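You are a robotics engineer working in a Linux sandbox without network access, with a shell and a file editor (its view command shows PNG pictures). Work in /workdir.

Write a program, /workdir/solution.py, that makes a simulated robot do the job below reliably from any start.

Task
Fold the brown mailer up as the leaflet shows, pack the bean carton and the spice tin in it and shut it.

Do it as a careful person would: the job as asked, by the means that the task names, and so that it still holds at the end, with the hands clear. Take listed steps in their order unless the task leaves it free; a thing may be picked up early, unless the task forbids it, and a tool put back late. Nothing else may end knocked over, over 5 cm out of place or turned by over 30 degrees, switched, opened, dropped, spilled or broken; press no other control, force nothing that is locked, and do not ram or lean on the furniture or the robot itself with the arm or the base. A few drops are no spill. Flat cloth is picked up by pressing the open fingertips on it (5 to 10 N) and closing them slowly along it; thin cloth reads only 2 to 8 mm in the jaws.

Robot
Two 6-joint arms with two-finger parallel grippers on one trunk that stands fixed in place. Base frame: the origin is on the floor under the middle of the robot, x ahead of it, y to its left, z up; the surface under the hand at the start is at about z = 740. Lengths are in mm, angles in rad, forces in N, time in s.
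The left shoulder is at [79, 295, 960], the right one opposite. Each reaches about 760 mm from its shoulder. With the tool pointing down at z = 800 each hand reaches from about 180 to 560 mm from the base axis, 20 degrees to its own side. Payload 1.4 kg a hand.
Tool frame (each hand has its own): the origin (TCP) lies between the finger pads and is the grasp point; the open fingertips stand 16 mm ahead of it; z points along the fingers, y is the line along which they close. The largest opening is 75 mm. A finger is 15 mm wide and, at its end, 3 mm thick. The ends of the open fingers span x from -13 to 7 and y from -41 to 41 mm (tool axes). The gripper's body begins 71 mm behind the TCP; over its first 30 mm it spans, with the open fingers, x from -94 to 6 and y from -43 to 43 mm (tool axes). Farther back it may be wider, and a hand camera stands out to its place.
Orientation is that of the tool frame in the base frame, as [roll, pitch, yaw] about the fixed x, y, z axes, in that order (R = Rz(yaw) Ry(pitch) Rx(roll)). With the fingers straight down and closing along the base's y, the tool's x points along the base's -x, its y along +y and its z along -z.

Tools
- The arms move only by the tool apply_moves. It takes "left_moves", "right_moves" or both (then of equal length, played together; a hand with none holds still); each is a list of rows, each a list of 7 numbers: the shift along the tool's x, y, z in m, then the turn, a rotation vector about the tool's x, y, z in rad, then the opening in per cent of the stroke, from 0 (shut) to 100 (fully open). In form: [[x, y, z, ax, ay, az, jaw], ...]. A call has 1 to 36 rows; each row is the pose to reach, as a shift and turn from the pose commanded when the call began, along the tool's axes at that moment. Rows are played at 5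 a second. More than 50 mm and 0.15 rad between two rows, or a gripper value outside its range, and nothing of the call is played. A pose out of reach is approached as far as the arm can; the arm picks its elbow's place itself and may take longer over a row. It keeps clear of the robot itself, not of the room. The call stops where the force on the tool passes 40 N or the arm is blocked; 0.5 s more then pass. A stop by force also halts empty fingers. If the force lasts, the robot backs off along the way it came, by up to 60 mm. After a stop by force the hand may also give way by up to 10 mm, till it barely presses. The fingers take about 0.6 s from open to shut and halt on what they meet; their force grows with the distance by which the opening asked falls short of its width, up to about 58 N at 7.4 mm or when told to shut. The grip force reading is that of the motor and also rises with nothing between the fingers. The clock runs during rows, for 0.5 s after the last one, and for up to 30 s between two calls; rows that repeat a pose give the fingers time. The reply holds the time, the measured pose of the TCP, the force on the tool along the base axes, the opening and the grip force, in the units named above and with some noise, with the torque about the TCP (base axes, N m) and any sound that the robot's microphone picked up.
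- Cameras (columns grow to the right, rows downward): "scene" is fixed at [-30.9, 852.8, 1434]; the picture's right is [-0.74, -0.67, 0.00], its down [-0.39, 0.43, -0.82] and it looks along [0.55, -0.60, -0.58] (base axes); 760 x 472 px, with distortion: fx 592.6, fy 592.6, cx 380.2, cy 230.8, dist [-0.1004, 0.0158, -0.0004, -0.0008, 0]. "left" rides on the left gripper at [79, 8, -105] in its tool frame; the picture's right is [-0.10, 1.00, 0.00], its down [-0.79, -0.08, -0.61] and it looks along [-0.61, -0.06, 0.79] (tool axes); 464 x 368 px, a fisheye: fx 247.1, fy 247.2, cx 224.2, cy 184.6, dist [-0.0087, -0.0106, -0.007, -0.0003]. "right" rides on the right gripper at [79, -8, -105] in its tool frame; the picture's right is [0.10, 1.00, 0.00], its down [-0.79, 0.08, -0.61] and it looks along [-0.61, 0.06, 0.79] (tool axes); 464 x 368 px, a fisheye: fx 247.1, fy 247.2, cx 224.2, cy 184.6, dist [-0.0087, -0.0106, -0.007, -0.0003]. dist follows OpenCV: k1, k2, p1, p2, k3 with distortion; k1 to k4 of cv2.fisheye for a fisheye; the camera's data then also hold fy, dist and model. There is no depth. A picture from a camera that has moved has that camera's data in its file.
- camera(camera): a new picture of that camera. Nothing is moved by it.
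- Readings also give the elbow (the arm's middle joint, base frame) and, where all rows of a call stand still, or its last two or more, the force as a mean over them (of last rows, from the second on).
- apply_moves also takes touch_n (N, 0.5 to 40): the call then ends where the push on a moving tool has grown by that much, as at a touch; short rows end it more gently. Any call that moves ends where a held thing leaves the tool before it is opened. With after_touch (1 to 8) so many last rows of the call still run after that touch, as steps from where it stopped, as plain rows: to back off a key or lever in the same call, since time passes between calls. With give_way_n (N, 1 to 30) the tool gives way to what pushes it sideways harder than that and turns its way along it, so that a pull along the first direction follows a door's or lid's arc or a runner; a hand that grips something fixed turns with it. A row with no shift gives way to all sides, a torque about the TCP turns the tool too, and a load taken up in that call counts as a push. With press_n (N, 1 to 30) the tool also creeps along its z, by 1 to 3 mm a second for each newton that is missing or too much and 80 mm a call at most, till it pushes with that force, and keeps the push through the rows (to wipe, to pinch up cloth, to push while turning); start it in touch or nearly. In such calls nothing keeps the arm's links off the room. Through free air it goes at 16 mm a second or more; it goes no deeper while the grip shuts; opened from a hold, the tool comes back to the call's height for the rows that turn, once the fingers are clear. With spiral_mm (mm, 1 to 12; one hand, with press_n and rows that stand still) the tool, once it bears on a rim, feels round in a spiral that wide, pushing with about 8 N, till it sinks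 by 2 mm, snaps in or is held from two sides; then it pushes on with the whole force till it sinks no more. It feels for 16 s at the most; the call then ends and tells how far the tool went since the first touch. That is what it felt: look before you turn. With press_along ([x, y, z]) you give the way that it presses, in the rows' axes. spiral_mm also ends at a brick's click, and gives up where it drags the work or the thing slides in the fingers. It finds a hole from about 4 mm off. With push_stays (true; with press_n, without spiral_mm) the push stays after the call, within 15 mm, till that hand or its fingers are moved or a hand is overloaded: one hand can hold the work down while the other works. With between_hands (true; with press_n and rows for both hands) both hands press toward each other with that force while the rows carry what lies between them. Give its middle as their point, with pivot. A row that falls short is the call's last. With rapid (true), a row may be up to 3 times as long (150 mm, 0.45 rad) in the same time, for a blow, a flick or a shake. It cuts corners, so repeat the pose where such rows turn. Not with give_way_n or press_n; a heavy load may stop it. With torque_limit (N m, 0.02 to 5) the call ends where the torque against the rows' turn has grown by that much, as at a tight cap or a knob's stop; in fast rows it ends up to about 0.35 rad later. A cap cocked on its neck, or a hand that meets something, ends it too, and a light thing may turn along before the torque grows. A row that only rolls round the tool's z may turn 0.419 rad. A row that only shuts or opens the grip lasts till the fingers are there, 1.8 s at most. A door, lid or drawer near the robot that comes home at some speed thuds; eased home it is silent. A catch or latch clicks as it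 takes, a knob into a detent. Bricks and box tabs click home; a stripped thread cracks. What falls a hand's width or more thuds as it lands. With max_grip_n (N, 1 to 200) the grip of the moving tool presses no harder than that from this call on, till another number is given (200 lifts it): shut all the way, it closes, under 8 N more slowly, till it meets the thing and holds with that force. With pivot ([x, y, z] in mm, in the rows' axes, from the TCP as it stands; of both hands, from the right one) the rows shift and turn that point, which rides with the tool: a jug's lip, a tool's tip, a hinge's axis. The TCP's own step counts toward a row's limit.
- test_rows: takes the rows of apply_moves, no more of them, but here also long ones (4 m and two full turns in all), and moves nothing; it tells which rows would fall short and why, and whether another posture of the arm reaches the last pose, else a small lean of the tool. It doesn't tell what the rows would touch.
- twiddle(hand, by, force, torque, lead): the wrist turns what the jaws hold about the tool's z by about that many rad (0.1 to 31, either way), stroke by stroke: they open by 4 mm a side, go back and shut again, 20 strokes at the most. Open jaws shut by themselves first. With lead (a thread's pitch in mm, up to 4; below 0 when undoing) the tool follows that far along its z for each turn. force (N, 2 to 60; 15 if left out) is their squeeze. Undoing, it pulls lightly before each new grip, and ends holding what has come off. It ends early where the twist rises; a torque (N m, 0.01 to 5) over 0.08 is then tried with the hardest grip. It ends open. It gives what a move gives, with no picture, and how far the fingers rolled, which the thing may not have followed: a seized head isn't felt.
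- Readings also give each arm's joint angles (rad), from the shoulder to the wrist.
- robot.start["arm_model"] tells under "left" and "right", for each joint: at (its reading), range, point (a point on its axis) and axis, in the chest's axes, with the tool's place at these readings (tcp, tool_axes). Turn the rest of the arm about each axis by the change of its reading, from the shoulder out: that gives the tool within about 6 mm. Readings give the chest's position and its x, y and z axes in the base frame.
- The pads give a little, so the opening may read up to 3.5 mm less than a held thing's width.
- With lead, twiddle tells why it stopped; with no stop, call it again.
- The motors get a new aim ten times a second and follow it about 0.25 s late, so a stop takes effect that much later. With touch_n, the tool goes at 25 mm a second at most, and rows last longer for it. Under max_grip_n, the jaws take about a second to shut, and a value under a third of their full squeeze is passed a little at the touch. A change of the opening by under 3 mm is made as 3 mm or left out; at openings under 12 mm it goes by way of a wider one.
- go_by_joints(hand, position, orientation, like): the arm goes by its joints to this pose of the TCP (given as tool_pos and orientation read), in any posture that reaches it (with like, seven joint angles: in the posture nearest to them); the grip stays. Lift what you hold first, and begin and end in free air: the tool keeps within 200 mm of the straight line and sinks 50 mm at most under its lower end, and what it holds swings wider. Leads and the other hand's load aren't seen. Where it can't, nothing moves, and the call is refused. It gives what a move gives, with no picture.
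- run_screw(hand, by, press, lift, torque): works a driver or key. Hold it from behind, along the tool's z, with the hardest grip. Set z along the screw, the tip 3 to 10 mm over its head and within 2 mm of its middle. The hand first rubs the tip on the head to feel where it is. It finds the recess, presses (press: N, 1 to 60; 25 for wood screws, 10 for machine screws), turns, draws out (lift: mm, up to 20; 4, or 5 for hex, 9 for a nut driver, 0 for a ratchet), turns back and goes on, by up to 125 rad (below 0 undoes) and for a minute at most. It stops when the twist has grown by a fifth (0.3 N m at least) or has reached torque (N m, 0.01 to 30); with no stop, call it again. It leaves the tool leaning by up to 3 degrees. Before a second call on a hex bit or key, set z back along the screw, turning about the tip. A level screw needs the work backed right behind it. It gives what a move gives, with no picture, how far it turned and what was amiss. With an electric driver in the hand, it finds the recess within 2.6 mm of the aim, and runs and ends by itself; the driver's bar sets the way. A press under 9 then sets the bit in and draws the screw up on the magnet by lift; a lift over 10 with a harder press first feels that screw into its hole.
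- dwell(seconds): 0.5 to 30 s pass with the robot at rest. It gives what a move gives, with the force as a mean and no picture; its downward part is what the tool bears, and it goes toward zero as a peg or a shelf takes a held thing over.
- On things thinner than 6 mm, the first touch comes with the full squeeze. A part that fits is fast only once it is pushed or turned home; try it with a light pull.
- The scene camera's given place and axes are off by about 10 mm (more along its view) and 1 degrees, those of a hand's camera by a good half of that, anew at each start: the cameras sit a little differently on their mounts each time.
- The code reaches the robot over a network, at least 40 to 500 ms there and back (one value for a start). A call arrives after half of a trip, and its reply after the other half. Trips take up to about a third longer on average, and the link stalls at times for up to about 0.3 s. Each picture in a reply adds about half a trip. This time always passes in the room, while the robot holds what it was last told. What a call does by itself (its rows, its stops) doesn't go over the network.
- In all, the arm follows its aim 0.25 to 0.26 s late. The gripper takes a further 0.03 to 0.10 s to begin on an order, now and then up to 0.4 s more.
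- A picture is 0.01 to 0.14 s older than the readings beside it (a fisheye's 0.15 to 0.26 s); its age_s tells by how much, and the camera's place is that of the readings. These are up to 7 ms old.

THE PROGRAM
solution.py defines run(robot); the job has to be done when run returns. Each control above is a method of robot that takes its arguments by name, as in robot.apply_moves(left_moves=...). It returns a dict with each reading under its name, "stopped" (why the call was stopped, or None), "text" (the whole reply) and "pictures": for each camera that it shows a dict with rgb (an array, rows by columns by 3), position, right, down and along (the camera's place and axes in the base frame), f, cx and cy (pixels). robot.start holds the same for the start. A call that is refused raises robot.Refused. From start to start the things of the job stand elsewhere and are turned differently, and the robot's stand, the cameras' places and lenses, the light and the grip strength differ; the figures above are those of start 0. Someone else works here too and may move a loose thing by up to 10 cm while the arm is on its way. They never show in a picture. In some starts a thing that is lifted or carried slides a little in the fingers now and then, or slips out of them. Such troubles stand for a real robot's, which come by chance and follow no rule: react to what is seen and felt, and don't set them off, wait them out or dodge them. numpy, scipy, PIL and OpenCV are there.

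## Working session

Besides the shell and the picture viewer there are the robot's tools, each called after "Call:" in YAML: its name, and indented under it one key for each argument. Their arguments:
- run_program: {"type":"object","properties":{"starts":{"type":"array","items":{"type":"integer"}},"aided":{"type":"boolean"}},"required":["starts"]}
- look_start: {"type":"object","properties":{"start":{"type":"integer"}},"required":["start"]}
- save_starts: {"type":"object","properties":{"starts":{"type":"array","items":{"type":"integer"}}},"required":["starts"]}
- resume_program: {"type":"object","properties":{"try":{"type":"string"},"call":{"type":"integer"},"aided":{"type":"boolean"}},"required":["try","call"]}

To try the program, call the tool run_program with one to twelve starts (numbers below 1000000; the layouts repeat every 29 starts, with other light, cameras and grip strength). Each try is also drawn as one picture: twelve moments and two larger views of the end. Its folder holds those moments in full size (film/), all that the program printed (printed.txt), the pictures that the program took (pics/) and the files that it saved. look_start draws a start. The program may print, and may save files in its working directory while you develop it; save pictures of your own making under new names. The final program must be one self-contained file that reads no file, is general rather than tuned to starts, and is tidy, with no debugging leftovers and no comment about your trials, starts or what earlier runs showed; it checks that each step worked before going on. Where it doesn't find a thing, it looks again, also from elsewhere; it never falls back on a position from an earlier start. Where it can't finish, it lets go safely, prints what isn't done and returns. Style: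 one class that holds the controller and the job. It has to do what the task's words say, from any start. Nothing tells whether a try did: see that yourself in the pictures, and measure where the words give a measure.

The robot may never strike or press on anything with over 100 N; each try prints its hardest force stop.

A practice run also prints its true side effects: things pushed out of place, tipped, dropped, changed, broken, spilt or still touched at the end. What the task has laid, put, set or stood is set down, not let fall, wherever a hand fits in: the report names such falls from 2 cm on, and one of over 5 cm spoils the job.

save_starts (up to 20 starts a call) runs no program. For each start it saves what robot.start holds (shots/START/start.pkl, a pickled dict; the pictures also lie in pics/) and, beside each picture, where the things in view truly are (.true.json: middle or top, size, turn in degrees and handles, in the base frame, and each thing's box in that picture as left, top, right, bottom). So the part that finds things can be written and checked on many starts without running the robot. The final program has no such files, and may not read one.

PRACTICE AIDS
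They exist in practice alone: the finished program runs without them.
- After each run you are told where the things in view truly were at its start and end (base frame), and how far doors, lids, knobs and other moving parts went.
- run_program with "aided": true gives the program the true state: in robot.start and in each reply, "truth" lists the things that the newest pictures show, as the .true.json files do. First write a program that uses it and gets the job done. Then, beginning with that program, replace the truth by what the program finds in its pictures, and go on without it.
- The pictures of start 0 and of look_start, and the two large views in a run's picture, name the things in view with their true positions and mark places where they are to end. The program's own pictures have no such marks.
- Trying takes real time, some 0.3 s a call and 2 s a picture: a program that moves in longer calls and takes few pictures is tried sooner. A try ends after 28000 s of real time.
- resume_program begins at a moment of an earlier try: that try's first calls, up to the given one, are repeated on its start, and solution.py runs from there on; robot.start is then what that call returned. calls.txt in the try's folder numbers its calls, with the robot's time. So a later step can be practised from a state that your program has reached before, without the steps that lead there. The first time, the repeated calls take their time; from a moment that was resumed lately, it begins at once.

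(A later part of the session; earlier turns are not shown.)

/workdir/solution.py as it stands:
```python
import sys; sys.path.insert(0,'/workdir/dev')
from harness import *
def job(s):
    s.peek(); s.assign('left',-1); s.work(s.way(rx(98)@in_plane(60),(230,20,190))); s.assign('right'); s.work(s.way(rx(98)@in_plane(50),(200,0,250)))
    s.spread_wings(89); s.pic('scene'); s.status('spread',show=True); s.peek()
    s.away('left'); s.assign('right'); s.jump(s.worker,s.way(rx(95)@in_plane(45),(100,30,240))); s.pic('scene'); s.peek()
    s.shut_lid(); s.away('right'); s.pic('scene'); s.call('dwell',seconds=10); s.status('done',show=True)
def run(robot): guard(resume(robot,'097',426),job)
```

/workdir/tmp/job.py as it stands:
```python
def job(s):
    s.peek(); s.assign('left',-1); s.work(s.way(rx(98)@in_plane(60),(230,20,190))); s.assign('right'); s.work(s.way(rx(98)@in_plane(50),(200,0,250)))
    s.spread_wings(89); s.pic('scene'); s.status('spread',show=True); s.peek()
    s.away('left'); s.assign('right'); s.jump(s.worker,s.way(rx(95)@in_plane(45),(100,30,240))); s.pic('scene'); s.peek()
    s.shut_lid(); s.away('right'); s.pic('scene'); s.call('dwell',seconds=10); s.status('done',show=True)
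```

```bash
cd /workdir; cat src/50_job.py src/60_close.py
```

```text
    # ---- Moving the blank

    def slide(self, notches, goal, push=7):
        """Push the blank to the goal between two fingertips that stand in opposite notches."""
        ways = {}
        for hand, notch in zip(HANDS, notches):
            track = notch_track(notch, between(self.box, goal))
            axes = self.leaning(hand, track)
            self.jump(hand, Way(axes, track[0] + 50 * UP, np.zeros(3), None))
            self.play({hand: [Way(axes, track[0] + 20 * UP, np.zeros(3), 0)]})
            self.land(hand, Way(axes, track[0], np.zeros(3), 0))
            ways[hand] = [Way(axes, tip, push * (.7 * step / max(norm(step), 2) - UP), 0)
                          for tip, step in zip(track[1:], np.diff(track, axis=0))]
        for first in [0, *range(1, len(track) - 1, 3)]:
            self.play({hand: ways[hand][first:first + (3 if first else 1)] for hand in HANDS})
            for hand in HANDS:
                self.arms[hand].shift[2] -= apply(self.tool_pose(hand), TIP)[2] - TABLE + .4
        for hand in HANDS:
            self.let_up(hand, 60)

    def leaning(self, hand, track):
        """Tool axes, leaning in from the hand's side, with which it can follow the track."""
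        for tilt in (10, 20, 30):
            for azimuth in (55, 35, 75, 15, 95):
                axes = aim(azimuth if hand == 'right' else -azimuth, tilt)
                if all(self.reaches(hand, Way(axes, tip, 0, 0)) for tip in
                       (track[0] + 50 * UP, *track[::3], track[-1], track[-1] + 60 * UP)):
                    return axes

    # ---- Folding

    def pry(self, axes, edge, inward, hinge, push, lift, upto, follow=0):
        """Raise a panel that lies flat by the friction of a fingertip pushed against its edge."""
        edge, inward, hinge = vec(*edge, 0), vec(*inward, 0), vec(*hinge, 0)
        before = edge - 10 * inward
        self.work(self.way(axes, before + 25 * UP, gap=0))
        self.land(self.worker, self.way(axes, before))
        self.work(self.way(axes, before + 1.5 * UP), self.way(axes, edge + 3 * inward + UP),
                  step=5, hold=1)
        self.work(*[self.way(axes, edge + 3 * inward - UP, share * push * inward - 3 * UP)
                    for share in (0, 0, .33, .67, 1)], hold=1)
        ways = []
        for angle in range(0, upto + 1, 2):
            swing = hinged(hinge, np.cross(UP, inward), angle)
            point = apply(swing, edge + .5 * UP)
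            force = swing[:3, :3] @ (push * inward + lift * min(1, angle / 18) * UP)
            turned = spin(follow * unspin(swing[:3, :3])) @ axes
            ways.append(self.way(turned, point + 3 * inward, force))
        self.work(*ways)
        held = (self.tip(self.worker) - point) @ inward < 20
        self.work(self.way(turned, point - 8 * inward + 5 * UP),
                  self.way(turned, before + (point[2] + 5) * UP), step=20)
        return held

    def on_wall(self, end, angle, reach=56, depth=4.5, force=1):
        """A way with the fingertips at the outer face of the back (end 1) or the front wall."""
        c, s = cos_sin(angle)
        outward, inward = vec(0, end * c, s), vec(0, -end * s, c)
        tip = vec(22 * (end < 0), end * 61.7, 1.5) + reach * outward - depth * inward
        if end > 0:
            axes = across(np.interp(angle, [70, 150], [57, 20]), np.interp(angle, [65, 110], [28, 12]))
        else:
            axes = across(np.interp(angle, [20, 90, 145], [0, -35, -48]), 15)
        return self.way(axes, np.maximum(tip, (-np.inf, -np.inf, 1)), force * 370 / reach * inward)

    def wall_angle(self, end):
        """The angle of a wall, as told by the fingertips that press on it."""
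        _, y, z = self.tip(self.worker) - vec(0, end * 61.7, 1.5)
        return np.degrees(np.arctan2(z, end * y) - np.arcsin(4 / np.hypot(y, z)))

    def press_wall(self, end, angle, target):
        """Press a wall on from this angle till it is at the target, then let it spring back."""
        for _ in range(8):
            short = target - self.wall_angle(end)
            if short < 1.5 or norm(self.read_force(self.worker)) > 24:
                break
            angles = angle + np.linspace(0, min(7, short + 1), 4)[1:]
            self.work(*[self.on_wall(end, a) for a in angles], hold=1)
            angle = angles[-1]
        self.work(*[self.on_wall(end, a, force=np.interp(a, [.6 * target, target], [0, .8]))
                    for a in np.arange(self.wall_angle(end), .55 * target, -10)],
                  self.on_wall(end, 70, 70, 25, 0))

    def crease_wall(self, end, target):
        rest = self.folds[WALLS[end]]
        self.work(self.on_wall(end, min(70, rest), 56, 20, 0),
                  *[self.on_wall(end, a, force=np.interp(a, [rest, 125], [0, 1]))
                    for a in np.linspace(rest, target - 12, 12)], hold=1)
        self.press_wall(end, target - 12, target)

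    def raise_back(self):
        axes = across(57, 28)
        self.work(self.way(axes, (0, 335, 60)))
        self.land(self.worker, self.way(axes, (0, 330, 0)))
        self.work(self.way(axes, (0, 330, 2)), self.way(axes, (0, 265, 2)), step=12, hold=1)
        lift = [self.on_wall(1, a, 200 + .4 * a, np.interp(a, [0, 30, 55], [14, 10, 3]),
                             np.interp(a, [5, 25], [0, 1])) for a in range(4, 65, 4)]
        reach_in = [self.on_wall(1, a, reach, force=0)
                    for a, reach in ((62, 170), (50, 130), (30, 90), (18, 56))]
        sweep = [self.on_wall(1, a, force=np.interp(a, [30, 60], [0, 1])) for a in range(24, 127, 6)]
        self.work(*lift, *reach_in, *sweep, hold=1)
        self.press_wall(1, 126, 136)

    def raise_front(self):
        def under(angle):
            c, s = cos_sin(angle)
            tip = vec(22, -67.8 - 67.4 * c - 1.5 * s, max(.5, 67.4 * s - 1.5 * c - 11.5))
            force = (np.interp(angle, [10, 28], [0, 5.6]) * vec(0, s, c)
                     + np.interp(angle, [40, 80], [9, 0]) * vec(0, c, -s))
            axes = across(np.interp(angle, [20, 90], [0, -35]), 15)
            return blend(self.way(axes, tip, force, 0), self.on_wall(-1, angle)._replace(gap=0),
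                         np.interp(angle, [85, 110], [0, 1]))

        start = self.folds['front']
        self.work(shifted(under(start), self.box[:3, :3] @ (0, -10, 1))._replace(force=np.zeros(3)), step=8)
        self.work(*[under(a) for a in [start, *np.arange(start, 116, 6)]], hold=1)
        self.press_wall(-1, 112, 105)

    def carry(self, goal):
        """Slide the half-folded mailer to the goal by its front wall."""
        c, s = cos_sin(self.folds['front'])
        grip, axes = vec(25, -61.6 - 42 * c, 42 * s), across(0, 15)
        self.work(self.way(axes, grip + 70 * UP, gap=36), self.way(axes, grip), hold=1)
        self.work(self.way(axes, grip, gap=0), hold=3, max_grip_n=20)
        self.settle(self.worker)
        held = inv(self.box) @ pose(self.arms[self.worker].way.axes, self.arms[self.worker].way.tip + self.arms[self.worker].shift + 3 * UP)
        ways = [Way((frame @ held)[:3, :3], (frame @ held)[:3, 3], np.zeros(3), 0)
                for frame in between(self.box, goal)]
        self.work(*ways, hold=2)
        self.box = goal
        self.work(ways[-1]._replace(tip=ways[-1].tip - 3 * UP, gap=36), hold=3, max_grip_n=200)
        self.let_up(self.worker, 70)

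    def fold_ear(self, end, target):
        """Sweep the front (end -1) or the back ear in and past square, low over the floor."""
        axes = aim(135, 47) @ rz(106) if end > 0 else aim(160, 52) @ rz(76)

        def behind(angle):
            c, s = cos_sin(angle)
            return self.way(axes, (100 + 44 * c + 5 * s, end * (64 - 44 * s + 6 * c), 17))

        self.work(self.way(axes, (205, end * 110, 70), gap=0), self.way(axes, (190, end * 110, 17)),
                  self.way(axes, (140, end * 110, 17)))
        self.work(*[behind(a) for a in [*range(-20, target, 20), target]], step=12, hold=1)
        self.work(behind(110), self.way(axes, (130, end * 10, 25)), self.way(axes, (205, end * 10, 70)))

    def roll_side(self):
        """Raise a side wall, roll its inner wall over the ears and press the tabs home."""
        def finger(x, z, lean, force=(0, 0, 0), gap=0):
            return self.way(along(lean, 25), vec(x, -8, z) + ry(lean) @ (gap / 2, 0, 0), force, gap)

        def on_outer(angle):
            c, s = cos_sin(angle)
            reach, depth = np.interp(angle, [30, 70], [118, 110]), np.interp(angle, [20, 45], [12, 3])
            return finger(103.3 + reach * c + depth * s, max(3, 1.5 + reach * s - depth * c), 58,
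                          2.2 * vec(-s, 0, c), np.interp(angle, [45, 90], [0, 58]))

        def on_inner(angle):
            c, s = cos_sin(angle)
            x, z = 103.3 - 42 * s + 3 * c, 69.5 + 42 * c + 3 * s
            return finger(x, z, min(58, np.degrees(np.arctan2(z - 55, 111 - x))),
                          np.interp(angle, [70, 110], [5, 3]) * vec(-c * (c > 0), 0, -s),
                          min(58, np.hypot(z - 55, 111 - x)))

        self.work(finger(262, 30, 30), finger(262, 6, 58), finger(222, 4, 58))
        self.work(*[on_outer(a) for a in range(10, 91, 10)], step=15)
        self.work(*[on_inner(a) for a in range(10, 71, 15)], step=12)
        self.work(*[on_inner(a) for a in range(80, 111, 10)], step=12)
        self.work(finger(68, 40, 0, -3 * UP, 43), finger(76, 24, 0, -3 * UP, 36), step=8, hold=1)
        self.work(finger(76, 24, 0, gap=36)._replace(gap=0), hold=4, max_grip_n=25)
        axes, clicks = along(0, 46), self.clicks
        self.work(self.way(along(0, 25), (100, -8, 24)), hold=2)
        self.work(self.way(along(0, 25), (100, -8, 24), gap=15), hold=2, max_grip_n=200)
        self.work(self.way(axes, (100, 28, 24)), step=8)
        self.work(self.way(axes, (100, 28, 24), gap=10), hold=5)
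        for z in (18, 13, 9, 5, 2, -1, -4):
            self.work(self.way(axes, (100, 28, z)), step=2, hold=1)
            if self.clicks >= clicks + 2 or self.read_force(self.worker)[2] > 33:
                break
        self.work(self.way(axes, (100, 28, 20)), self.way(axes, (100, 28, 20), gap=36), hold=2)
        self.work(self.way(along(0, 25), (100, -8, 110)))

    # ---- Packing

    def pick(self, item, place):
        """Take an item that lies at the place across its width; gives its pose from the tips."""
        hand = item.hand
        for flip, lean in [(flip, lean) for lean in (0, 8, -8, 16, -16) for flip in (0, 180)]:
            axes = place[:3, :3] @ rz(flip) @ rx(lean) @ aim(0, item.tilt)
            way = Way(axes, place[:3, 3], np.zeros(3), STROKE)
            if self.reaches(hand, way) and self.reaches(hand, shifted(way, 60 * UP)):
                break
        self.jump(hand, shifted(way, 70 * UP))
        self.play({hand: [shifted(way, 40 * UP)]}, hold=2)
        self.land(hand, way)
        self.play({hand: [shifted(way, 3 * UP)]})
        self.play({hand: [shifted(way, 3 * UP)._replace(gap=0)]}, hold=4, max_grip_n=item.squeeze)
        self.play({hand: [shifted(way, 60 * UP)._replace(gap=0)]}, step=12)

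    def stow(self, item):
        """Set the item that its hand holds down on the mailer's floor."""
        self.assign(item.hand)
        x, y, yaw = item.berth
        axes = rz(yaw) @ rx(item.lean) @ aim(0, item.tilt)
        low = 6 + item.size[1] / 2 * cos_sin(abs(item.lean))[1]
        above = [self.way(axes, tip) for tip in
                 (vec(.8 * x, -40, 125), vec(.85 * x, -15, 90), vec(.95 * x, y - 10, 40))]
        self.work(*above, self.way(axes, (x, y, low + 5)), step=15)
        self.work(self.way(axes, (x, y, 6)), step=4, hold=1)
        self.work(self.way(axes, (x, y, 6), gap=item.size[1] + 8), hold=3, max_grip_n=200)
        self.work(*above[::-1], step=15)

    # ---- Shutting

    def hold_front(self, push=18):
        """Hold the mailer down by its front wall with the helping hand."""
        axes = aim(0, 55)
        grip = vec(-20, -61.6, 44)
        self.jump(self.helper, self.way(axes, grip - 110 * axes[:, 2]))
        self.help(self.way(axes, grip - 60 * axes[:, 2], gap=40), self.way(axes, grip), hold=1)
        self.help(self.way(axes, grip, gap=0), hold=3, max_grip_n=40)
        self.settle(self.helper)
        arm = self.arms[self.helper]
        self.help(arm.way._replace(tip=arm.way.tip + arm.shift, force=-push * UP))
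        self.pinned = push

    def let_go(self):
        arm = self.arms[self.helper]
        self.pinned = None
        eased = arm.way._replace(tip=arm.way.tip + arm.shift, force=np.zeros(3))
        self.help(eased)
        self.help(eased._replace(gap=36), hold=2, max_grip_n=200)
        self.help(Way(eased.axes @ ry(15 * (eased.axes[2, 2] > -.45)), eased.tip - 110 * eased.axes[:, 2], eased.force, 36))

    def outside(self, flap, angle, gap, push=1, off=3.5):
        """A way with the front finger's tip at the outer face of a wing or of the tuck."""
        upright = max(0, cos_sin(angle)[0])
        lean = flap.lean * push * upright
        frames = panel_frames({**self.folds, 'lid': self.folds['lid'] + lean, flap.name: angle})
        lid, frame = rx(90 + max(3, self.folds['lid'] + lean)), frames[flap.name]
        return self.way(lid @ in_plane(np.interp(angle, [60, 130], flap.slants)), apply(frame, (*flap.spot, -off)) - lid[:, 2] * gap / 2,
                        flap.push * push * (frame[:3, 2] - .7 * (flap is WING) * upright * frame[:3, 0]), gap)

    def pinching(self, flap, angle):
        """A way with one fingertip on the flap, and the other one behind the lid."""
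        frames = panel_frames({**self.folds, 'lid': max(0, self.folds['lid']), flap.name: angle})
        x, y, height = apply(inv(frames['lid']) @ frames[flap.name], (*flap.spot, 0))
        return self.way(frames['lid'][:3, :3] @ in_plane(flap.slants[1]),
                        apply(frames['lid'], (x, y, height / 2)), gap=height + 3)

    def fold_flap(self, flap, target):
        """Sweep a flap of the lid in with one finger, then pinch it toward the lid with both."""
        clear = self.outside(flap, 0, 0, 0, 25)
        self.work(shifted(clear, -50 * clear.axes[:, 2]), clear)
        for first in range(0,126,24):
            self.work(*[self.outside(flap, a, np.interp(a, [30, 80], [0, 62]), min(1, a / 18))
                    for a in range(0, 126, 12) if first<=a<first+24], step=10, hold=1)
        for angle in np.linspace(130, target, 3):
            self.work(self.pinching(flap, angle), step=5, hold=2)

    def leave_flap(self, flap):
        clear = self.outside(flap, 60, 62, 0, 12)
        self.work(self.outside(flap, 125, 56, .5), hold=2, max_grip_n=200)
        self.work(self.outside(flap, 95, 62, 0), clear, step=12)
        self.work(shifted(clear, -70 * clear.axes[:, 2]))

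    def clamp_lid(self):
        """Hold the lid fast with the helping hand, across the hinge of its flat wing."""
        frame = panel_frames(self.folds)['lid']
        clear, near, way = (self.way(frame[:3, :3] @ in_plane(-slant) @ rz(180), apply(frame, (x, y, 0)), gap=50)
                            for slant, x, y in ((50, -180, 260), (55, -140, 230), (74, -74, 203)))
        self.jump(self.helper, clear)
        self.help(clear, near, way, hold=1)
        self.help(way._replace(gap=0), hold=3, max_grip_n=50)
        self.pinned = .1

    def spreading(self, angle, back=0, push=0):
        """A way with the inner finger at the inner face of the wing's free edge."""
        frames = panel_frames({**self.folds, WING.name: angle})
        axes = aim(120, 68)
        edge = apply(frames[WING.name], (149, 188, 1.5))
        outward = unit(axes[:, 1] * axes[0, 1])
        return self.way(axes, edge + (20 - back) * axes[:, 2] + 25 * outward, push * outward, 50)

    def spread_wings(self, target):
        """Bend both wings outward at once, so that they come to rest square."""
        def both(*poses):
            ways = {}
            for hand, side in zip(HANDS, (-1, 1)):
                self.assign(hand, side)
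                ways[hand] = [self.spreading(*p) for p in poses]
            return ways

        for hand, ways in both((45, 60)).items():
            self.jump(hand, ways[0])
        self.play(both((45, 60), (112, 38), (112, 0)), hold=1)
        for angle in (100, 94, target):
            self.play(both((angle, 0, .5)), step=6, hold=2)
        self.play(both((100, 0), (100, 38), (45, 60)), step=12)

    def cornering(self, lid, tuck, reach=36, ease=0):
        """A way with one fingertip on the tuck and the other one on the lid's back."""
        frames = panel_frames({**self.folds, 'back': 90, 'lid': lid, 'tuck': tuck})
        axes = rx(90 + .35 * max(lid, 10)) @ in_plane(np.interp(lid, [10, 60], [45, 25]))
        front, closing = apply(frames['tuck'], (0, 249.3 + reach, -2.5)), axes[:, 1]
        gap = ease + (apply(inv(frames['lid']), front)[2] + 1.5) / (closing @ frames['lid'][:3, 2])
        return self.way(axes, front - closing * gap / 2, gap=gap)

    def on_lid(self, lid, push=2):
        """A way with the open hand's rear fingertip on the lid, near its front edge."""
        axes = rx(110) @ in_plane(25)
        frame = panel_frames({**self.folds, 'back': 90, 'lid': lid})['lid']
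        return self.way(axes, apply(frame, (0, 212, -2)) + axes[:, 1] * 35, -push * UP, 70)

    def shut_lid(self):
        """Bend the tuck in between two fingertips, lead it behind the front wall, press the lid home."""
        lid, tuck = self.folds['lid'], self.folds['tuck']
        first = self.cornering(lid, tuck, ease=25)
        self.work(shifted(first, 25 * UP), first, step=15)
        for share in (.33, .67, 1):
            self.work(self.cornering(lid + share * (30 - lid), tuck + share * (126 - tuck), ease=25 - 25 * share),
                      step=8, hold=1)
        for angle in (38, 46, 52, 58, 63, 68):
            self.work(self.cornering(angle, 126), step=8, hold=1)
        for angle in (70, 76, 82, 86, 90, 92):
            self.work(self.on_lid(angle), step=6, hold=1)
        self.work(self.on_lid(85, 0), step=4, hold=2)
        self.work(self.on_lid(60, 0), hold=5)
```

```bash
cd /workdir; cat dev/harness.py; cat mk.sh; cat dev/vis.py; cat dev/cal.py
```

```text
import sys,os,glob,pickle,inspect,copy
sys.path.insert(0,'/workdir/dev')
SRC=''.join(open(f).read()+('' if f.endswith(('30_motion.py',)) or int(os.path.basename(f)[:2])>=30 else '\n\n') for f in sorted(glob.glob('/workdir/src/[0-9]*.py')))
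open('sol.py','w').write(SRC)
exec(compile(SRC,'sol.py','exec'))
np.set_printoptions(precision=1,suppress=True,linewidth=160)
import lib,cal,box as BX
np.set_printoptions(precision=0,suppress=True,linewidth=160)
NAMES={'front wall':'front','back wall':'back','lid':'lid','tuck flap':'tuck'}
for s_,S_ in (('right',1),('left',-1)):
    for a_,c_ in (('front ear',)*2,('back ear',)*2,('lid wing','wing'),('outer wall','outer'),('wall top','ridge'),('inner wall','inner')): NAMES[s_+' '+a_]=(c_,S_)
SHORT={k:(k if isinstance(k,str) else {'front ear':'fear','back ear':'bear','ridge':'top'}.get(k[0],k[0])+'RL'[k[1]<0]) for k in HINGES}
def tfolds(truth): return {NAMES[n]:t['now'] for n,t in truth.items() if n in NAMES}
def tbox(truth): t=truth['brown mailer']; return flat_pose(*t['centre'][:2],t['yaw'])
class Dev(Packer):
    aided=True; verbose=False; clear=True
    def __init__(s,robot):
        Packer.__init__(s,robot); s.n=0; s.truth={}; s.boot(); s.note(robot.start)
    def boot(s): s.states={}; s.shots=[]; s.trace=open('trace.txt','w'); s.warned=set()
    def note(s,r):
        for t in r.get('truth',[]) or []: s.truth[t['name'].replace('brown mailer ','')]=t
    def snap(s):
        d={k:v for k,v in s.__dict__.items() if k not in('robot','states','shots','trace','warned')}; d['reply']={k:v for k,v in s.reply.items() if k!='pictures'}
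        s.states[s.n]=pickle.dumps(d)
    def save(s): s.snap(); pickle.dump(s.states,open('states.pkl','wb')); pickle.dump(s.shots,open('shots.pkl','wb')); s.trace.flush()
    def out(s,*a,show=False):
        print(*a,file=s.trace)
        if show or s.verbose: print(*a)
    def call(s,control,**kw):
        s.n+=1; r=Packer.call(s,control,**kw); s.note(r)
        extra=[l[:130] for l in r['text'].split('\n') if l and not l.startswith(('t:','left_','right_','chest','left joints','right joints','stops so far','left picture','right picture','picture'))]
        if extra and control!='camera': s.out('  [%d]'%s.n,extra,show=True)
        return r
    def where(s):
        for f in inspect.stack(0)[2:]:
            if f.function not in('play','work','help','jump','land','bear_down','let_up'): return '%s:%d'%(f.function,f.lineno)
    def status(s,tag='',hands=None,show=False):
        o='[%d] %s'%(s.n,tag)
        for h in hands or [s.worker]: o+=' %s(%.0f %.0f %.1f) F(%.0f %.0f %.0f)'%(h[0],*s.tip(h),*(s.box[:3,:3].T@s.read_force(h)*s.mirror))+(' g%.1f/%.0f'%(s.read_gap(h),s.reply[h+'_grip_force']) if s.read_gap(h)>1 else '')
        if 'brown mailer' in s.truth:
            m=s.truth['brown mailer']; b=' | %d %d %d %d%s '%(*m['centre'],m['yaw'],' tilt %s'%m['tilt'] if m['tilt'] else ''); o+=b if show or b!=getattr(s,'lastb',0) else ' | '; s.lastb=b
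            f=tfolds(s.truth); old=getattr(s,'shown',{}); o+=' '.join('%s=%.0f'%(SHORT[k],a) for k,a in f.items() if abs(a-old.get(k,0))>(1.5 if not show else -1) and (not show or abs(a)>1))
            s.shown={k:a if abs(a-old.get(k,0))>1.5 else old.get(k,0) for k,a in f.items()}
        s.out(o,show=show)
    def check(s):
        if not(s.clear and 'brown mailer' in s.truth): return
        ang={SHORT[k]:a for k,a in tfolds(s.truth).items()}; M=tbox(s.truth)
        for h in HANDS:
            for m in BX.check(h,inv(M)@s.tool_pose(h),s.read_gap(h)/.75,ang,M,lim=5,q0=s.read_joints(h)).split(' | '):
                if m and not m.startswith(('tip','fing')) and (h,m) not in s.warned: s.warned.add((h,m)); s.out('     !',h,m)
        g=BX.gap(s.tool_pose('left'),s.tool_pose('right'))
        if -500<g<8: s.out('     ! GAP',g)
    def command(s,arm,way):
        r=Packer.command(s,arm,way); s.rec.append((HANDS[arm is s.arms['right']],arm.q.copy(),way.gap,arm.shift)); return r
    def pathcheck(s,f0,qs,M):
        import coll
        f1=tfolds(s.truth) if s.aided else s.folds; worst={}
        ang={SHORT[k]:a for k,a in f0.items()}; moving={SHORT[k] for k in f0 if abs(f0[k]-f1.get(k,0))>6}
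        for n,(p,*_) in BX.PAN.items():
            if p in moving: moving.add(n)
        for i,(h,q,gap,sh) in enumerate(s.rec):
            qs[h]=q; G=inv(M)@pose(origin=sh)@forward(s.arms[h],q)[0]
            g=coll.gapq(qs['left'],qs['right'])
            if g<12 and g<worst.get('GAP',(99,))[0]: worst['GAP']=(g,apply(G,TIP))
            for m in BX.check(h,G,gap/.75,ang,M,lim=4,q0=q).split(' | '):
                if not m or m.startswith(('tip','fing','UNR')) or m.split()[0].split('-')[-1] in moving: continue
                k,v=m.rsplit(' ',1); k=h[0]+' '+k
                if float(v)<worst.get(k,(999,))[0]: worst[k]=(float(v),apply(G,TIP))
        worst={k:v for k,v in worst.items() if (k,round(v[0])) not in getattr(s,'said',())}; s.said=getattr(s,'said',set())|{(k,round(v[0])) for k,v in worst.items()}
        if worst: s.out('     !',' '.join('%s %.0f@%s'%(k,v,str(p.round()).replace('. ',' ').replace('  ',' ')) for k,(v,p) in worst.items()))
    def play(s,ways,**kw):
        s.snap(); s.rec=[]; f0=dict(tfolds(s.truth) if s.aided else s.folds); qs={h:s.arms[h].q for h in HANDS}
        M=tbox(s.truth) if s.aided else s.box
        try: Packer.play(s,ways,**kw)
        finally:
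            if inspect.stack(0)[1].function!='land':
                s.status(s.where(),list(ways))
                if s.clear: s.pathcheck(f0,qs,M)
            s.rec=[]
    def jump(s,h,w): s.snap(); s.rec=[]; Packer.jump(s,h,w)
    def land(s,h,w): Packer.land(s,h,w); s.out('   land',h,'%.1f'%s.arms[h].shift[2],s.read_force(h))
    def picture(s,c):
        s.snap(); s.n+=1; r=s.robot.camera(camera=c); s.note(r); p=r['pictures'][c]
        s.shots.append(dict(n=s.n,cam=c,pic=p,truth=copy.deepcopy(s.truth),state=s.states[s.n-1])); return p
    pic=picture
    def tpark(s,name,h,to):
        t=s.truth[name]; c=vec(*t['centre'][:2],743); rad=np.degrees(np.arctan2(c[1]-(300 if h=='left' else -300),c[0]-60))
        R=aim((t['yaw']-rad+90)%180-90+rad,15); W=lambda p,z,g=None: Way(R,vec(p[0],p[1],z),np.zeros(3),g)
        s.jump(h,W(c,800)); s.play({h:[W(c,790,75),W(c,745)]},hold=2); s.play({h:[W(c,745,0)]},hold=3,max_grip_n=12)
        s.play({h:[W(c,790),W(to,790),W(to,750)]},hold=1); s.play({h:[W(to,744)]},step=4,hold=1); s.play({h:[W(to,744,75)]},hold=2,max_grip_n=200); s.play({h:[W(to,830)]})
    def away(s,h): s.jump(h,Way(aim(20 if h=='right' else -20,0),vec(320,300 if h=='left' else -300,880),np.zeros(3),None))
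    def peek(s):
        s.box=s.off@tbox(s.truth); s.folds.update(tfolds(s.truth))
    def old_calibrate(s):
        M=tbox(s.truth); obs={h:[] for h in HANDS}; op={h:[] for h in HANDS}
        cals={h:cal.Cal(lib.Kin(s.robot.start['arm_model'][h]),s.arms[h].mount) for h in HANDS}
        for h,sg in (('left',1),('right',-1)):
            for p,az,tl in [((330,100,930),-20,-5),((400,60,860),-90,0),((300,20,850),0,10),((420,100,870),20,-15),((350,30,880),-70,-5)]:
                s.jump(h,Way(aim(sg*az,tl),vec(*p)*[1,sg,1]-16*UP,np.zeros(3),None)); s.call('dwell',seconds=.5); pic=s.pic(h)
                C,k,e=cal.fit_flat(pic,inv(lib.camT(pic))@M,wins=(36,24,12,6,3,3)); op[h].append(pic)
                if k>120: obs[h].append((pic,s.read_joints(h),C,cal.flat_info(pic,C)))
            s.jump(h,Way(aim(0,0),vec(300,sg*280,884),np.zeros(3),None))
        s.box,r=cal.bundle(cals,obs,{h:cal.mount_obs(op[h],cals[h].nominal) for h in HANDS},M); s.off=s.box@inv(M)
        for h in HANDS:
            a=s.arms[h]; a.bias=cals[h].dq; a.mount=twist(cals[h].mx)@a.mount; s.settle(h); s.out(h,len(obs[h]),np.degrees(a.bias))
def resume(robot,run,n):
    st=pickle.load(open(glob.glob('/workdir/runs/%s*/states.pkl'%run)[0],'rb')); s=Dev.__new__(Dev); s.__dict__.update(pickle.loads(st[n])); s.robot=robot; s.boot(); return s
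def guard(s,f):
    try: f(s)
    except Snag as e: s.out('SNAG',e,show=True); import traceback; print([(x.name,x.lineno) for x in traceback.extract_tb(e.__traceback__)])
    finally: s.status('end',HANDS,show=True); s.save()

class Dry(Dev):
    """No robot: moves are only checked."""
    aided=False
    def call(s,c,**k): s.n+=1; return dict(stopped=None,text='')
    def snap(s): pass
    def status(s,tag='',*a,**k): s.tag=tag
    def out(s,*a,**k): print(s.tag,*a)
    def tool_pose(s,h): a=s.arms[h]; return pose(origin=a.shift)@forward(a,a.q)[0]
    def read_force(s,h): return np.zeros(3)
    def settle(s,h): pass
    def land(s,h,w): s.play({h:[w]})
    def bear_down(s,h,w,p): s.play({h:[w]}); return p
def dry(run,n,box=None,**folds):
    st=pickle.load(open(glob.glob('/workdir/runs/%s*/states.pkl'%run)[0],'rb')); s=Dry.__new__(Dry); s.__dict__.update(pickle.loads(st[n])); s.tag=''
    s.folds.update(tfolds(s.truth)); s.box=tbox(s.truth) if box is None else flat_pose(*box)
    for k in HINGES:
        if SHORT[k] in folds: s.folds[k]=folds[SHORT[k]]
    return s
def clearance(s,h,way,skip=('base',),parts_skip=('tip',),**ang):
    """min distance hand-panels, (value,what); None if out of reach"""
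    import coll
    q=inverse(s.arms[h],way)
    if q is None: return (-99,'unreach'),None
    a={SHORT[k]:v for k,v in s.folds.items()}; a.update(ang); G=inv(s.box)@forward(s.arms[h],q)[0]; C=coll.centres(h,q)
    parts={k:(apply(G,P),r) for k,(P,r) in BX.handpts((way.gap or 0)/.75).items() if k not in parts_skip}; parts['wrist']=(apply(inv(s.box),C[6:13]),coll.SP[6:13,4]-3)
    o=[((BX.pdist(apply(inv(F),P),BX.PAN[n][3])-r).min(),k+'-'+n) for n,F in BX.panels(a).items() if n not in skip for k,(P,r) in parts.items()]
    o+=[((C[7:,0]-coll.SP[7:,4]).min()-165,'trunk'),(np.degrees(np.abs(s.arms[h].limits.T-q).min())-5,'limit')]
    o+=[((parts[k][0][:,2]-parts[k][1]).min(),k+'-table') for k in ('body','cam','wrist')]
    v=min(o); return (round(v[0]),v[1]),q
#!/bin/bash
# usage: mk.sh RUN CALL  -> solution.py from tmp/job.py
cd /workdir
(echo "import sys; sys.path.insert(0,'/workdir/dev')"; echo "from harness import *"; cat tmp/job.py; echo "def run(robot): guard(resume(robot,'$1',$2),job)") > solution.py
from lib import *
from scipy.ndimage import map_coordinates
def brown(pic):
    im=cv2.GaussianBlur(pic['rgb'].astype('f4'),(0,0),.7)+4
    return np.log(im[...,0]/im[...,2]),im.mean(-1)
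HALF=[(10,-129),(100,-129),None,(101,-128),(131,-125),(155.5,-112),(155.5,-67),None,(159,-62),(170,-62),None,(174,-58.5),(242,-55.7),(242,-46),None,(245,-41),(245,-24),None,(242,-18),(242,18),None,(245,24),(245,41),None,(242,46),(242,55.7),(174,58.5),None,(170,62),(159,62),None,(155.5,67),(155.5,112),(131,125),(112,127),None,(110,140.5),(122,150),(133,162),(143,175),(149,185),(149,222),(96,241.5),None,(86,254),(86,292),(81,304),(69,310.5),(0,310.5)]
def samples(half,ds=4):
    P=[];N=[]
    for a,b in zip(half,half[1:]):
        if a is None or b is None: continue
        a,b=A(*a),A(*b);l=np.linalg.norm(b-a);n=max(1,int(l/ds));d=(b-a)/l
        for i in range(n): P.append(a+(b-a)*(i+.5)/n);N.append([d[1],-d[0]])
    P,N=np.array(P),np.array(N)
    P=np.r_[P,P*[-1,1]];N=np.r_[N,N*[-1,1]]
    return np.c_[P,0*P[:,0]+2.],np.c_[N,0*P[:,0]]
def fit_flat(pic,C,half=None,wins=(24,12,6,3,3),show=None):
    """C: box->camera"""
    P,N=samples(half or HALF); S,V=brown(pic); H,Wd=S.shape
    for w in wins:
        uv=project(pic,xf(C,P)); n=project(pic,xf(C,P+N*.5))-uv
        tg=project(pic,xf(C,P+np.cross(N,[0,0,.5])))-uv; tg/=np.linalg.norm(tg,axis=1)[:,None]
        m=np.c_[tg[:,1],-tg[:,0]]; m*=np.sign((m*n).sum(1))[:,None]
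        t=np.arange(-w-3,w+3.1,.5); Q=uv[:,None]+m[:,None]*t[None,:,None]
        s=map_coordinates(S,[Q[...,1],Q[...,0]],order=1,cval=np.nan);v=map_coordinates(V,[Q[...,1],Q[...,0]],order=1,cval=np.nan)
        g=s[:,:-12]+s[:,2:-10]+s[:,4:-8]-s[:,8:-4]-s[:,10:-2]-s[:,12:]; g/=3
        g[~(v[:,12:]>v[:,:-12]*.9)]=0; g=np.nan_to_num(g)
        k=np.argmax(g*(1-.3*np.abs(t[6:-6])/w),1); i=np.arange(len(P)); kk=np.clip(k,1,g.shape[1]-2)
        a,b_,c=g[i,kk-1],g[i,kk],g[i,kk+1]; off=t[6:-6][kk]+.5*np.clip(.5*(a-c)/np.minimum(a-2*b_+c,-1e-6),-1,1)
        ok=(b_>.15)&(k==kk); tgt=uv+m*off[:,None]
        for it in range(4):
            f=lambda x:((project(pic,xf(T(rv(x[3:]),x[:3])@C,P[ok]))-tgt[ok])*m[ok]).sum(1)
            r=f(np.zeros(6)); Jm=np.stack([(f(np.eye(6)[j]*1e-4)-r)/1e-4 for j in range(6)],1)
            wt=1/(1+(r/max(.7,w/4))**2)
            x=-np.linalg.solve(Jm.T@(Jm*wt[:,None])+np.diag([1e-2]*3+[3e2]*3),Jm.T@(wt*r)); C=T(rv(x[3:]),x[:3])@C
    return C,int((np.abs(r)<1).sum()),float(np.median(np.abs(r)))
def rect(pic,C,s=3,x0=-260,x1=260,y0=-145,y1=325,z=2.):
    X,Y=np.meshgrid(np.arange(x0,x1,1/s),np.arange(y1,y0,-1/s)); Pc=xf(C,np.stack([X,Y,0*X+z],-1))
    uv=project(pic,Pc).astype('f4'); return cv2.remap(pic['rgb'][...,::-1].copy(),uv[...,0],uv[...,1],cv2.INTER_CUBIC)
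from vis import *
from scipy.optimize import least_squares
def twist(x): return T(rv(x[3:6]),x[:3])
def untwist(M): return np.r_[M[:3,3],logr(M[:3,:3])]
ZI=A(12,5,0,-10,-20,-30,-40); XI=A(-3.5,-11,-15.4,-22.2,-28.8,-35.5,-42.6)
ZO=A(14.5,11,5,0,-10,-20,-30,-40,-50,-56); TO=A(2.95,3.8,4.8,5.8,7.3,10.9,15.15,19.3,23.4,24.85)
def finger_model(g=37.5):
    zi=np.arange(10,-40,-2.); zo=np.arange(14,-56,-2.); P=[];Tg=[];N=[]
    for s in (1,-1):
        fi=lambda z:np.c_[np.interp(-z,-ZI,XI),0*z+s*g,z]; fo=lambda z:np.c_[0*z+6.5,s*(g+np.interp(-z,-ZO,TO)),z]
        P+=[fi(zi),fo(zo),[[5,s*(g+1),16.35]]*3]; Tg+=[fi(zi-.5)-fi(zi),fo(zo-.5)-fo(zo),[[0,.5,0]]*3]; N+=[np.tile([0,-s,0],(len(zi),1)),np.tile([0,s,0],(len(zo),1)),[[0,0,1]]*3]
    return np.concatenate(P),np.concatenate(Tg),np.concatenate(N).astype(float)
def fsearch(pic,V,C,mod,w):
    P,Tg,N=mod; uv=project(pic,xf(C,P)); tg=project(pic,xf(C,P+Tg))-uv; tg/=np.linalg.norm(tg,axis=1)[:,None]
    m=np.c_[tg[:,1],-tg[:,0]]; m*=np.sign((m*(project(pic,xf(C,P+N))-uv)).sum(1))[:,None]
    t=np.arange(-w-1.5,w+1.6,.5); Q=uv[:,None]+m[:,None]*t[None,:,None]
    v=map_coordinates(V,[Q[...,1],Q[...,0]],order=1,mode='nearest'); g=v[:,6:]+v[:,5:-1]+v[:,4:-2]-v[:,2:-4]-v[:,1:-5]-v[:,:-6]
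    k=np.argmax(g,1);i=np.arange(len(P));kk=np.clip(k,1,g.shape[1]-2);a,b,c=g[i,kk-1],g[i,kk],g[i,kk+1]
    off=t[3:-3][kk]+.5*np.clip(.5*(a-c)/np.minimum(a-2*b+c,-1e-6),-1,1)
    return uv+m*off[:,None],m,(k==kk)&(b>25)
def fit_mount(pics,nominal):
    """nominal: camera in tool. returns x with true = twist(x)@nominal"""
    V=np.median([cv2.GaussianBlur(p['rgb'].astype('f4').mean(-1),(0,0),.6) for p in pics],0); pic=pics[0]; mod=finger_model(); x=np.zeros(6)
    for w in (28,14,7,3,3):
        tgt,m,ok=fsearch(pic,V,inv(twist(x)@nominal),mod,w)
        f=lambda x:np.r_[((project(pic,xf(inv(twist(x)@nominal),mod[0]))-tgt)*m).sum(1)*ok,x/[6,6,6,.012,.012,.012]*1.5]
        r=least_squares(f,x,loss='cauchy',f_scale=max(.7,w/4),x_scale=[1,1,1,.01,.01,.01]); x=r.x
    return x,r.jac.T@r.jac,(np.abs(r.fun[:-6])[ok]<.7).sum()
def flat_info(pic,C):
    P,N=samples(HALF); uv=project(pic,xf(C,P)); H,W=pic['rgb'].shape[:2]; S,V=brown(pic)
    ui=project(pic,xf(C,P-4*N)); uo=project(pic,xf(C,P+4*N)); g=lambda I,u: map_coordinates(I,[u[:,1],u[:,0]],order=1,cval=np.nan)
    ok=(g(S,ui)-g(S,uo)>.2)&(g(V,uo)>g(V,ui)*.9); tg=project(pic,xf(C,P+np.cross(N,[0,0,.5])))-uv; tg/=np.linalg.norm(tg,axis=1)[:,None]; m=np.c_[tg[:,1],-tg[:,0]]
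    Jm=np.stack([((project(pic,xf(twist(np.eye(6)[j]*1e-4)@C,P))-uv)*m).sum(1)[ok]/1e-4 for j in range(6)],1)
    cov=inv(Jm.T@Jm/1.5**2+np.diag([1e-4]*3+[1.]*3))+np.diag([.4**2]*3+[.0015**2]*3)
    return np.linalg.cholesky(inv(cov)).T
SQ=np.radians([.7,.7,.9,1.5,2,2.5])
class Cal:
    def __init__(s,kin,nominal): s.kin=kin; s.nominal=nominal; s.dq=np.zeros(6); s.mx=np.zeros(6)
    def true(s,Tr,q,dq=None): return s.kin.fk(q+(s.dq if dq is None else dq))@inv(s.kin.fk(q))@Tr
    def cam(s,pic,q,dq=None,mx=None): return s.true(camT(pic)@inv(s.nominal),q,dq)@twist(s.mx if mx is None else mx)@s.nominal
def bundle(cals,obs,mounts,M0):
    hs=list(cals)
    def res(p):
        M=M0@T(rv([0,0,p[2]]),[p[0],p[1],0]); out=[]
        for i,h in enumerate(hs):
            dq,mx=p[3+12*i:9+12*i],p[9+12*i:15+12*i]
            out+=[dq/SQ,mounts[h][1]@(mx-mounts[h][0])]
            for pic,q,C,Lw in obs[h]: out.append(Lw@untwist(inv(cals[h].cam(pic,q,dq,mx))@M@inv(C)))
        return np.concatenate(out)
    p0=np.concatenate([np.zeros(3)]+[np.r_[np.zeros(6),mounts[h][0]] for h in hs])
    r=least_squares(res,p0,loss='soft_l1',f_scale=1.5,x_scale=[1,1,.01]+([.01]*6+[1]*3+[.01]*3)*len(hs)); p=r.x
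    for i,h in enumerate(hs): cals[h].dq,cals[h].mx=p[3+12*i:9+12*i],p[9+12*i:15+12*i]
    return M0@T(rv([0,0,p[2]]),[p[0],p[1],0]),r
def mount_obs(pics,nominal):
    x,I,n=fit_mount(pics,nominal); cov=inv(I)*.6**2+np.diag([.3**2]*3+[.002**2]*3)
    return x,np.linalg.cholesky(inv(cov)).T,n
```

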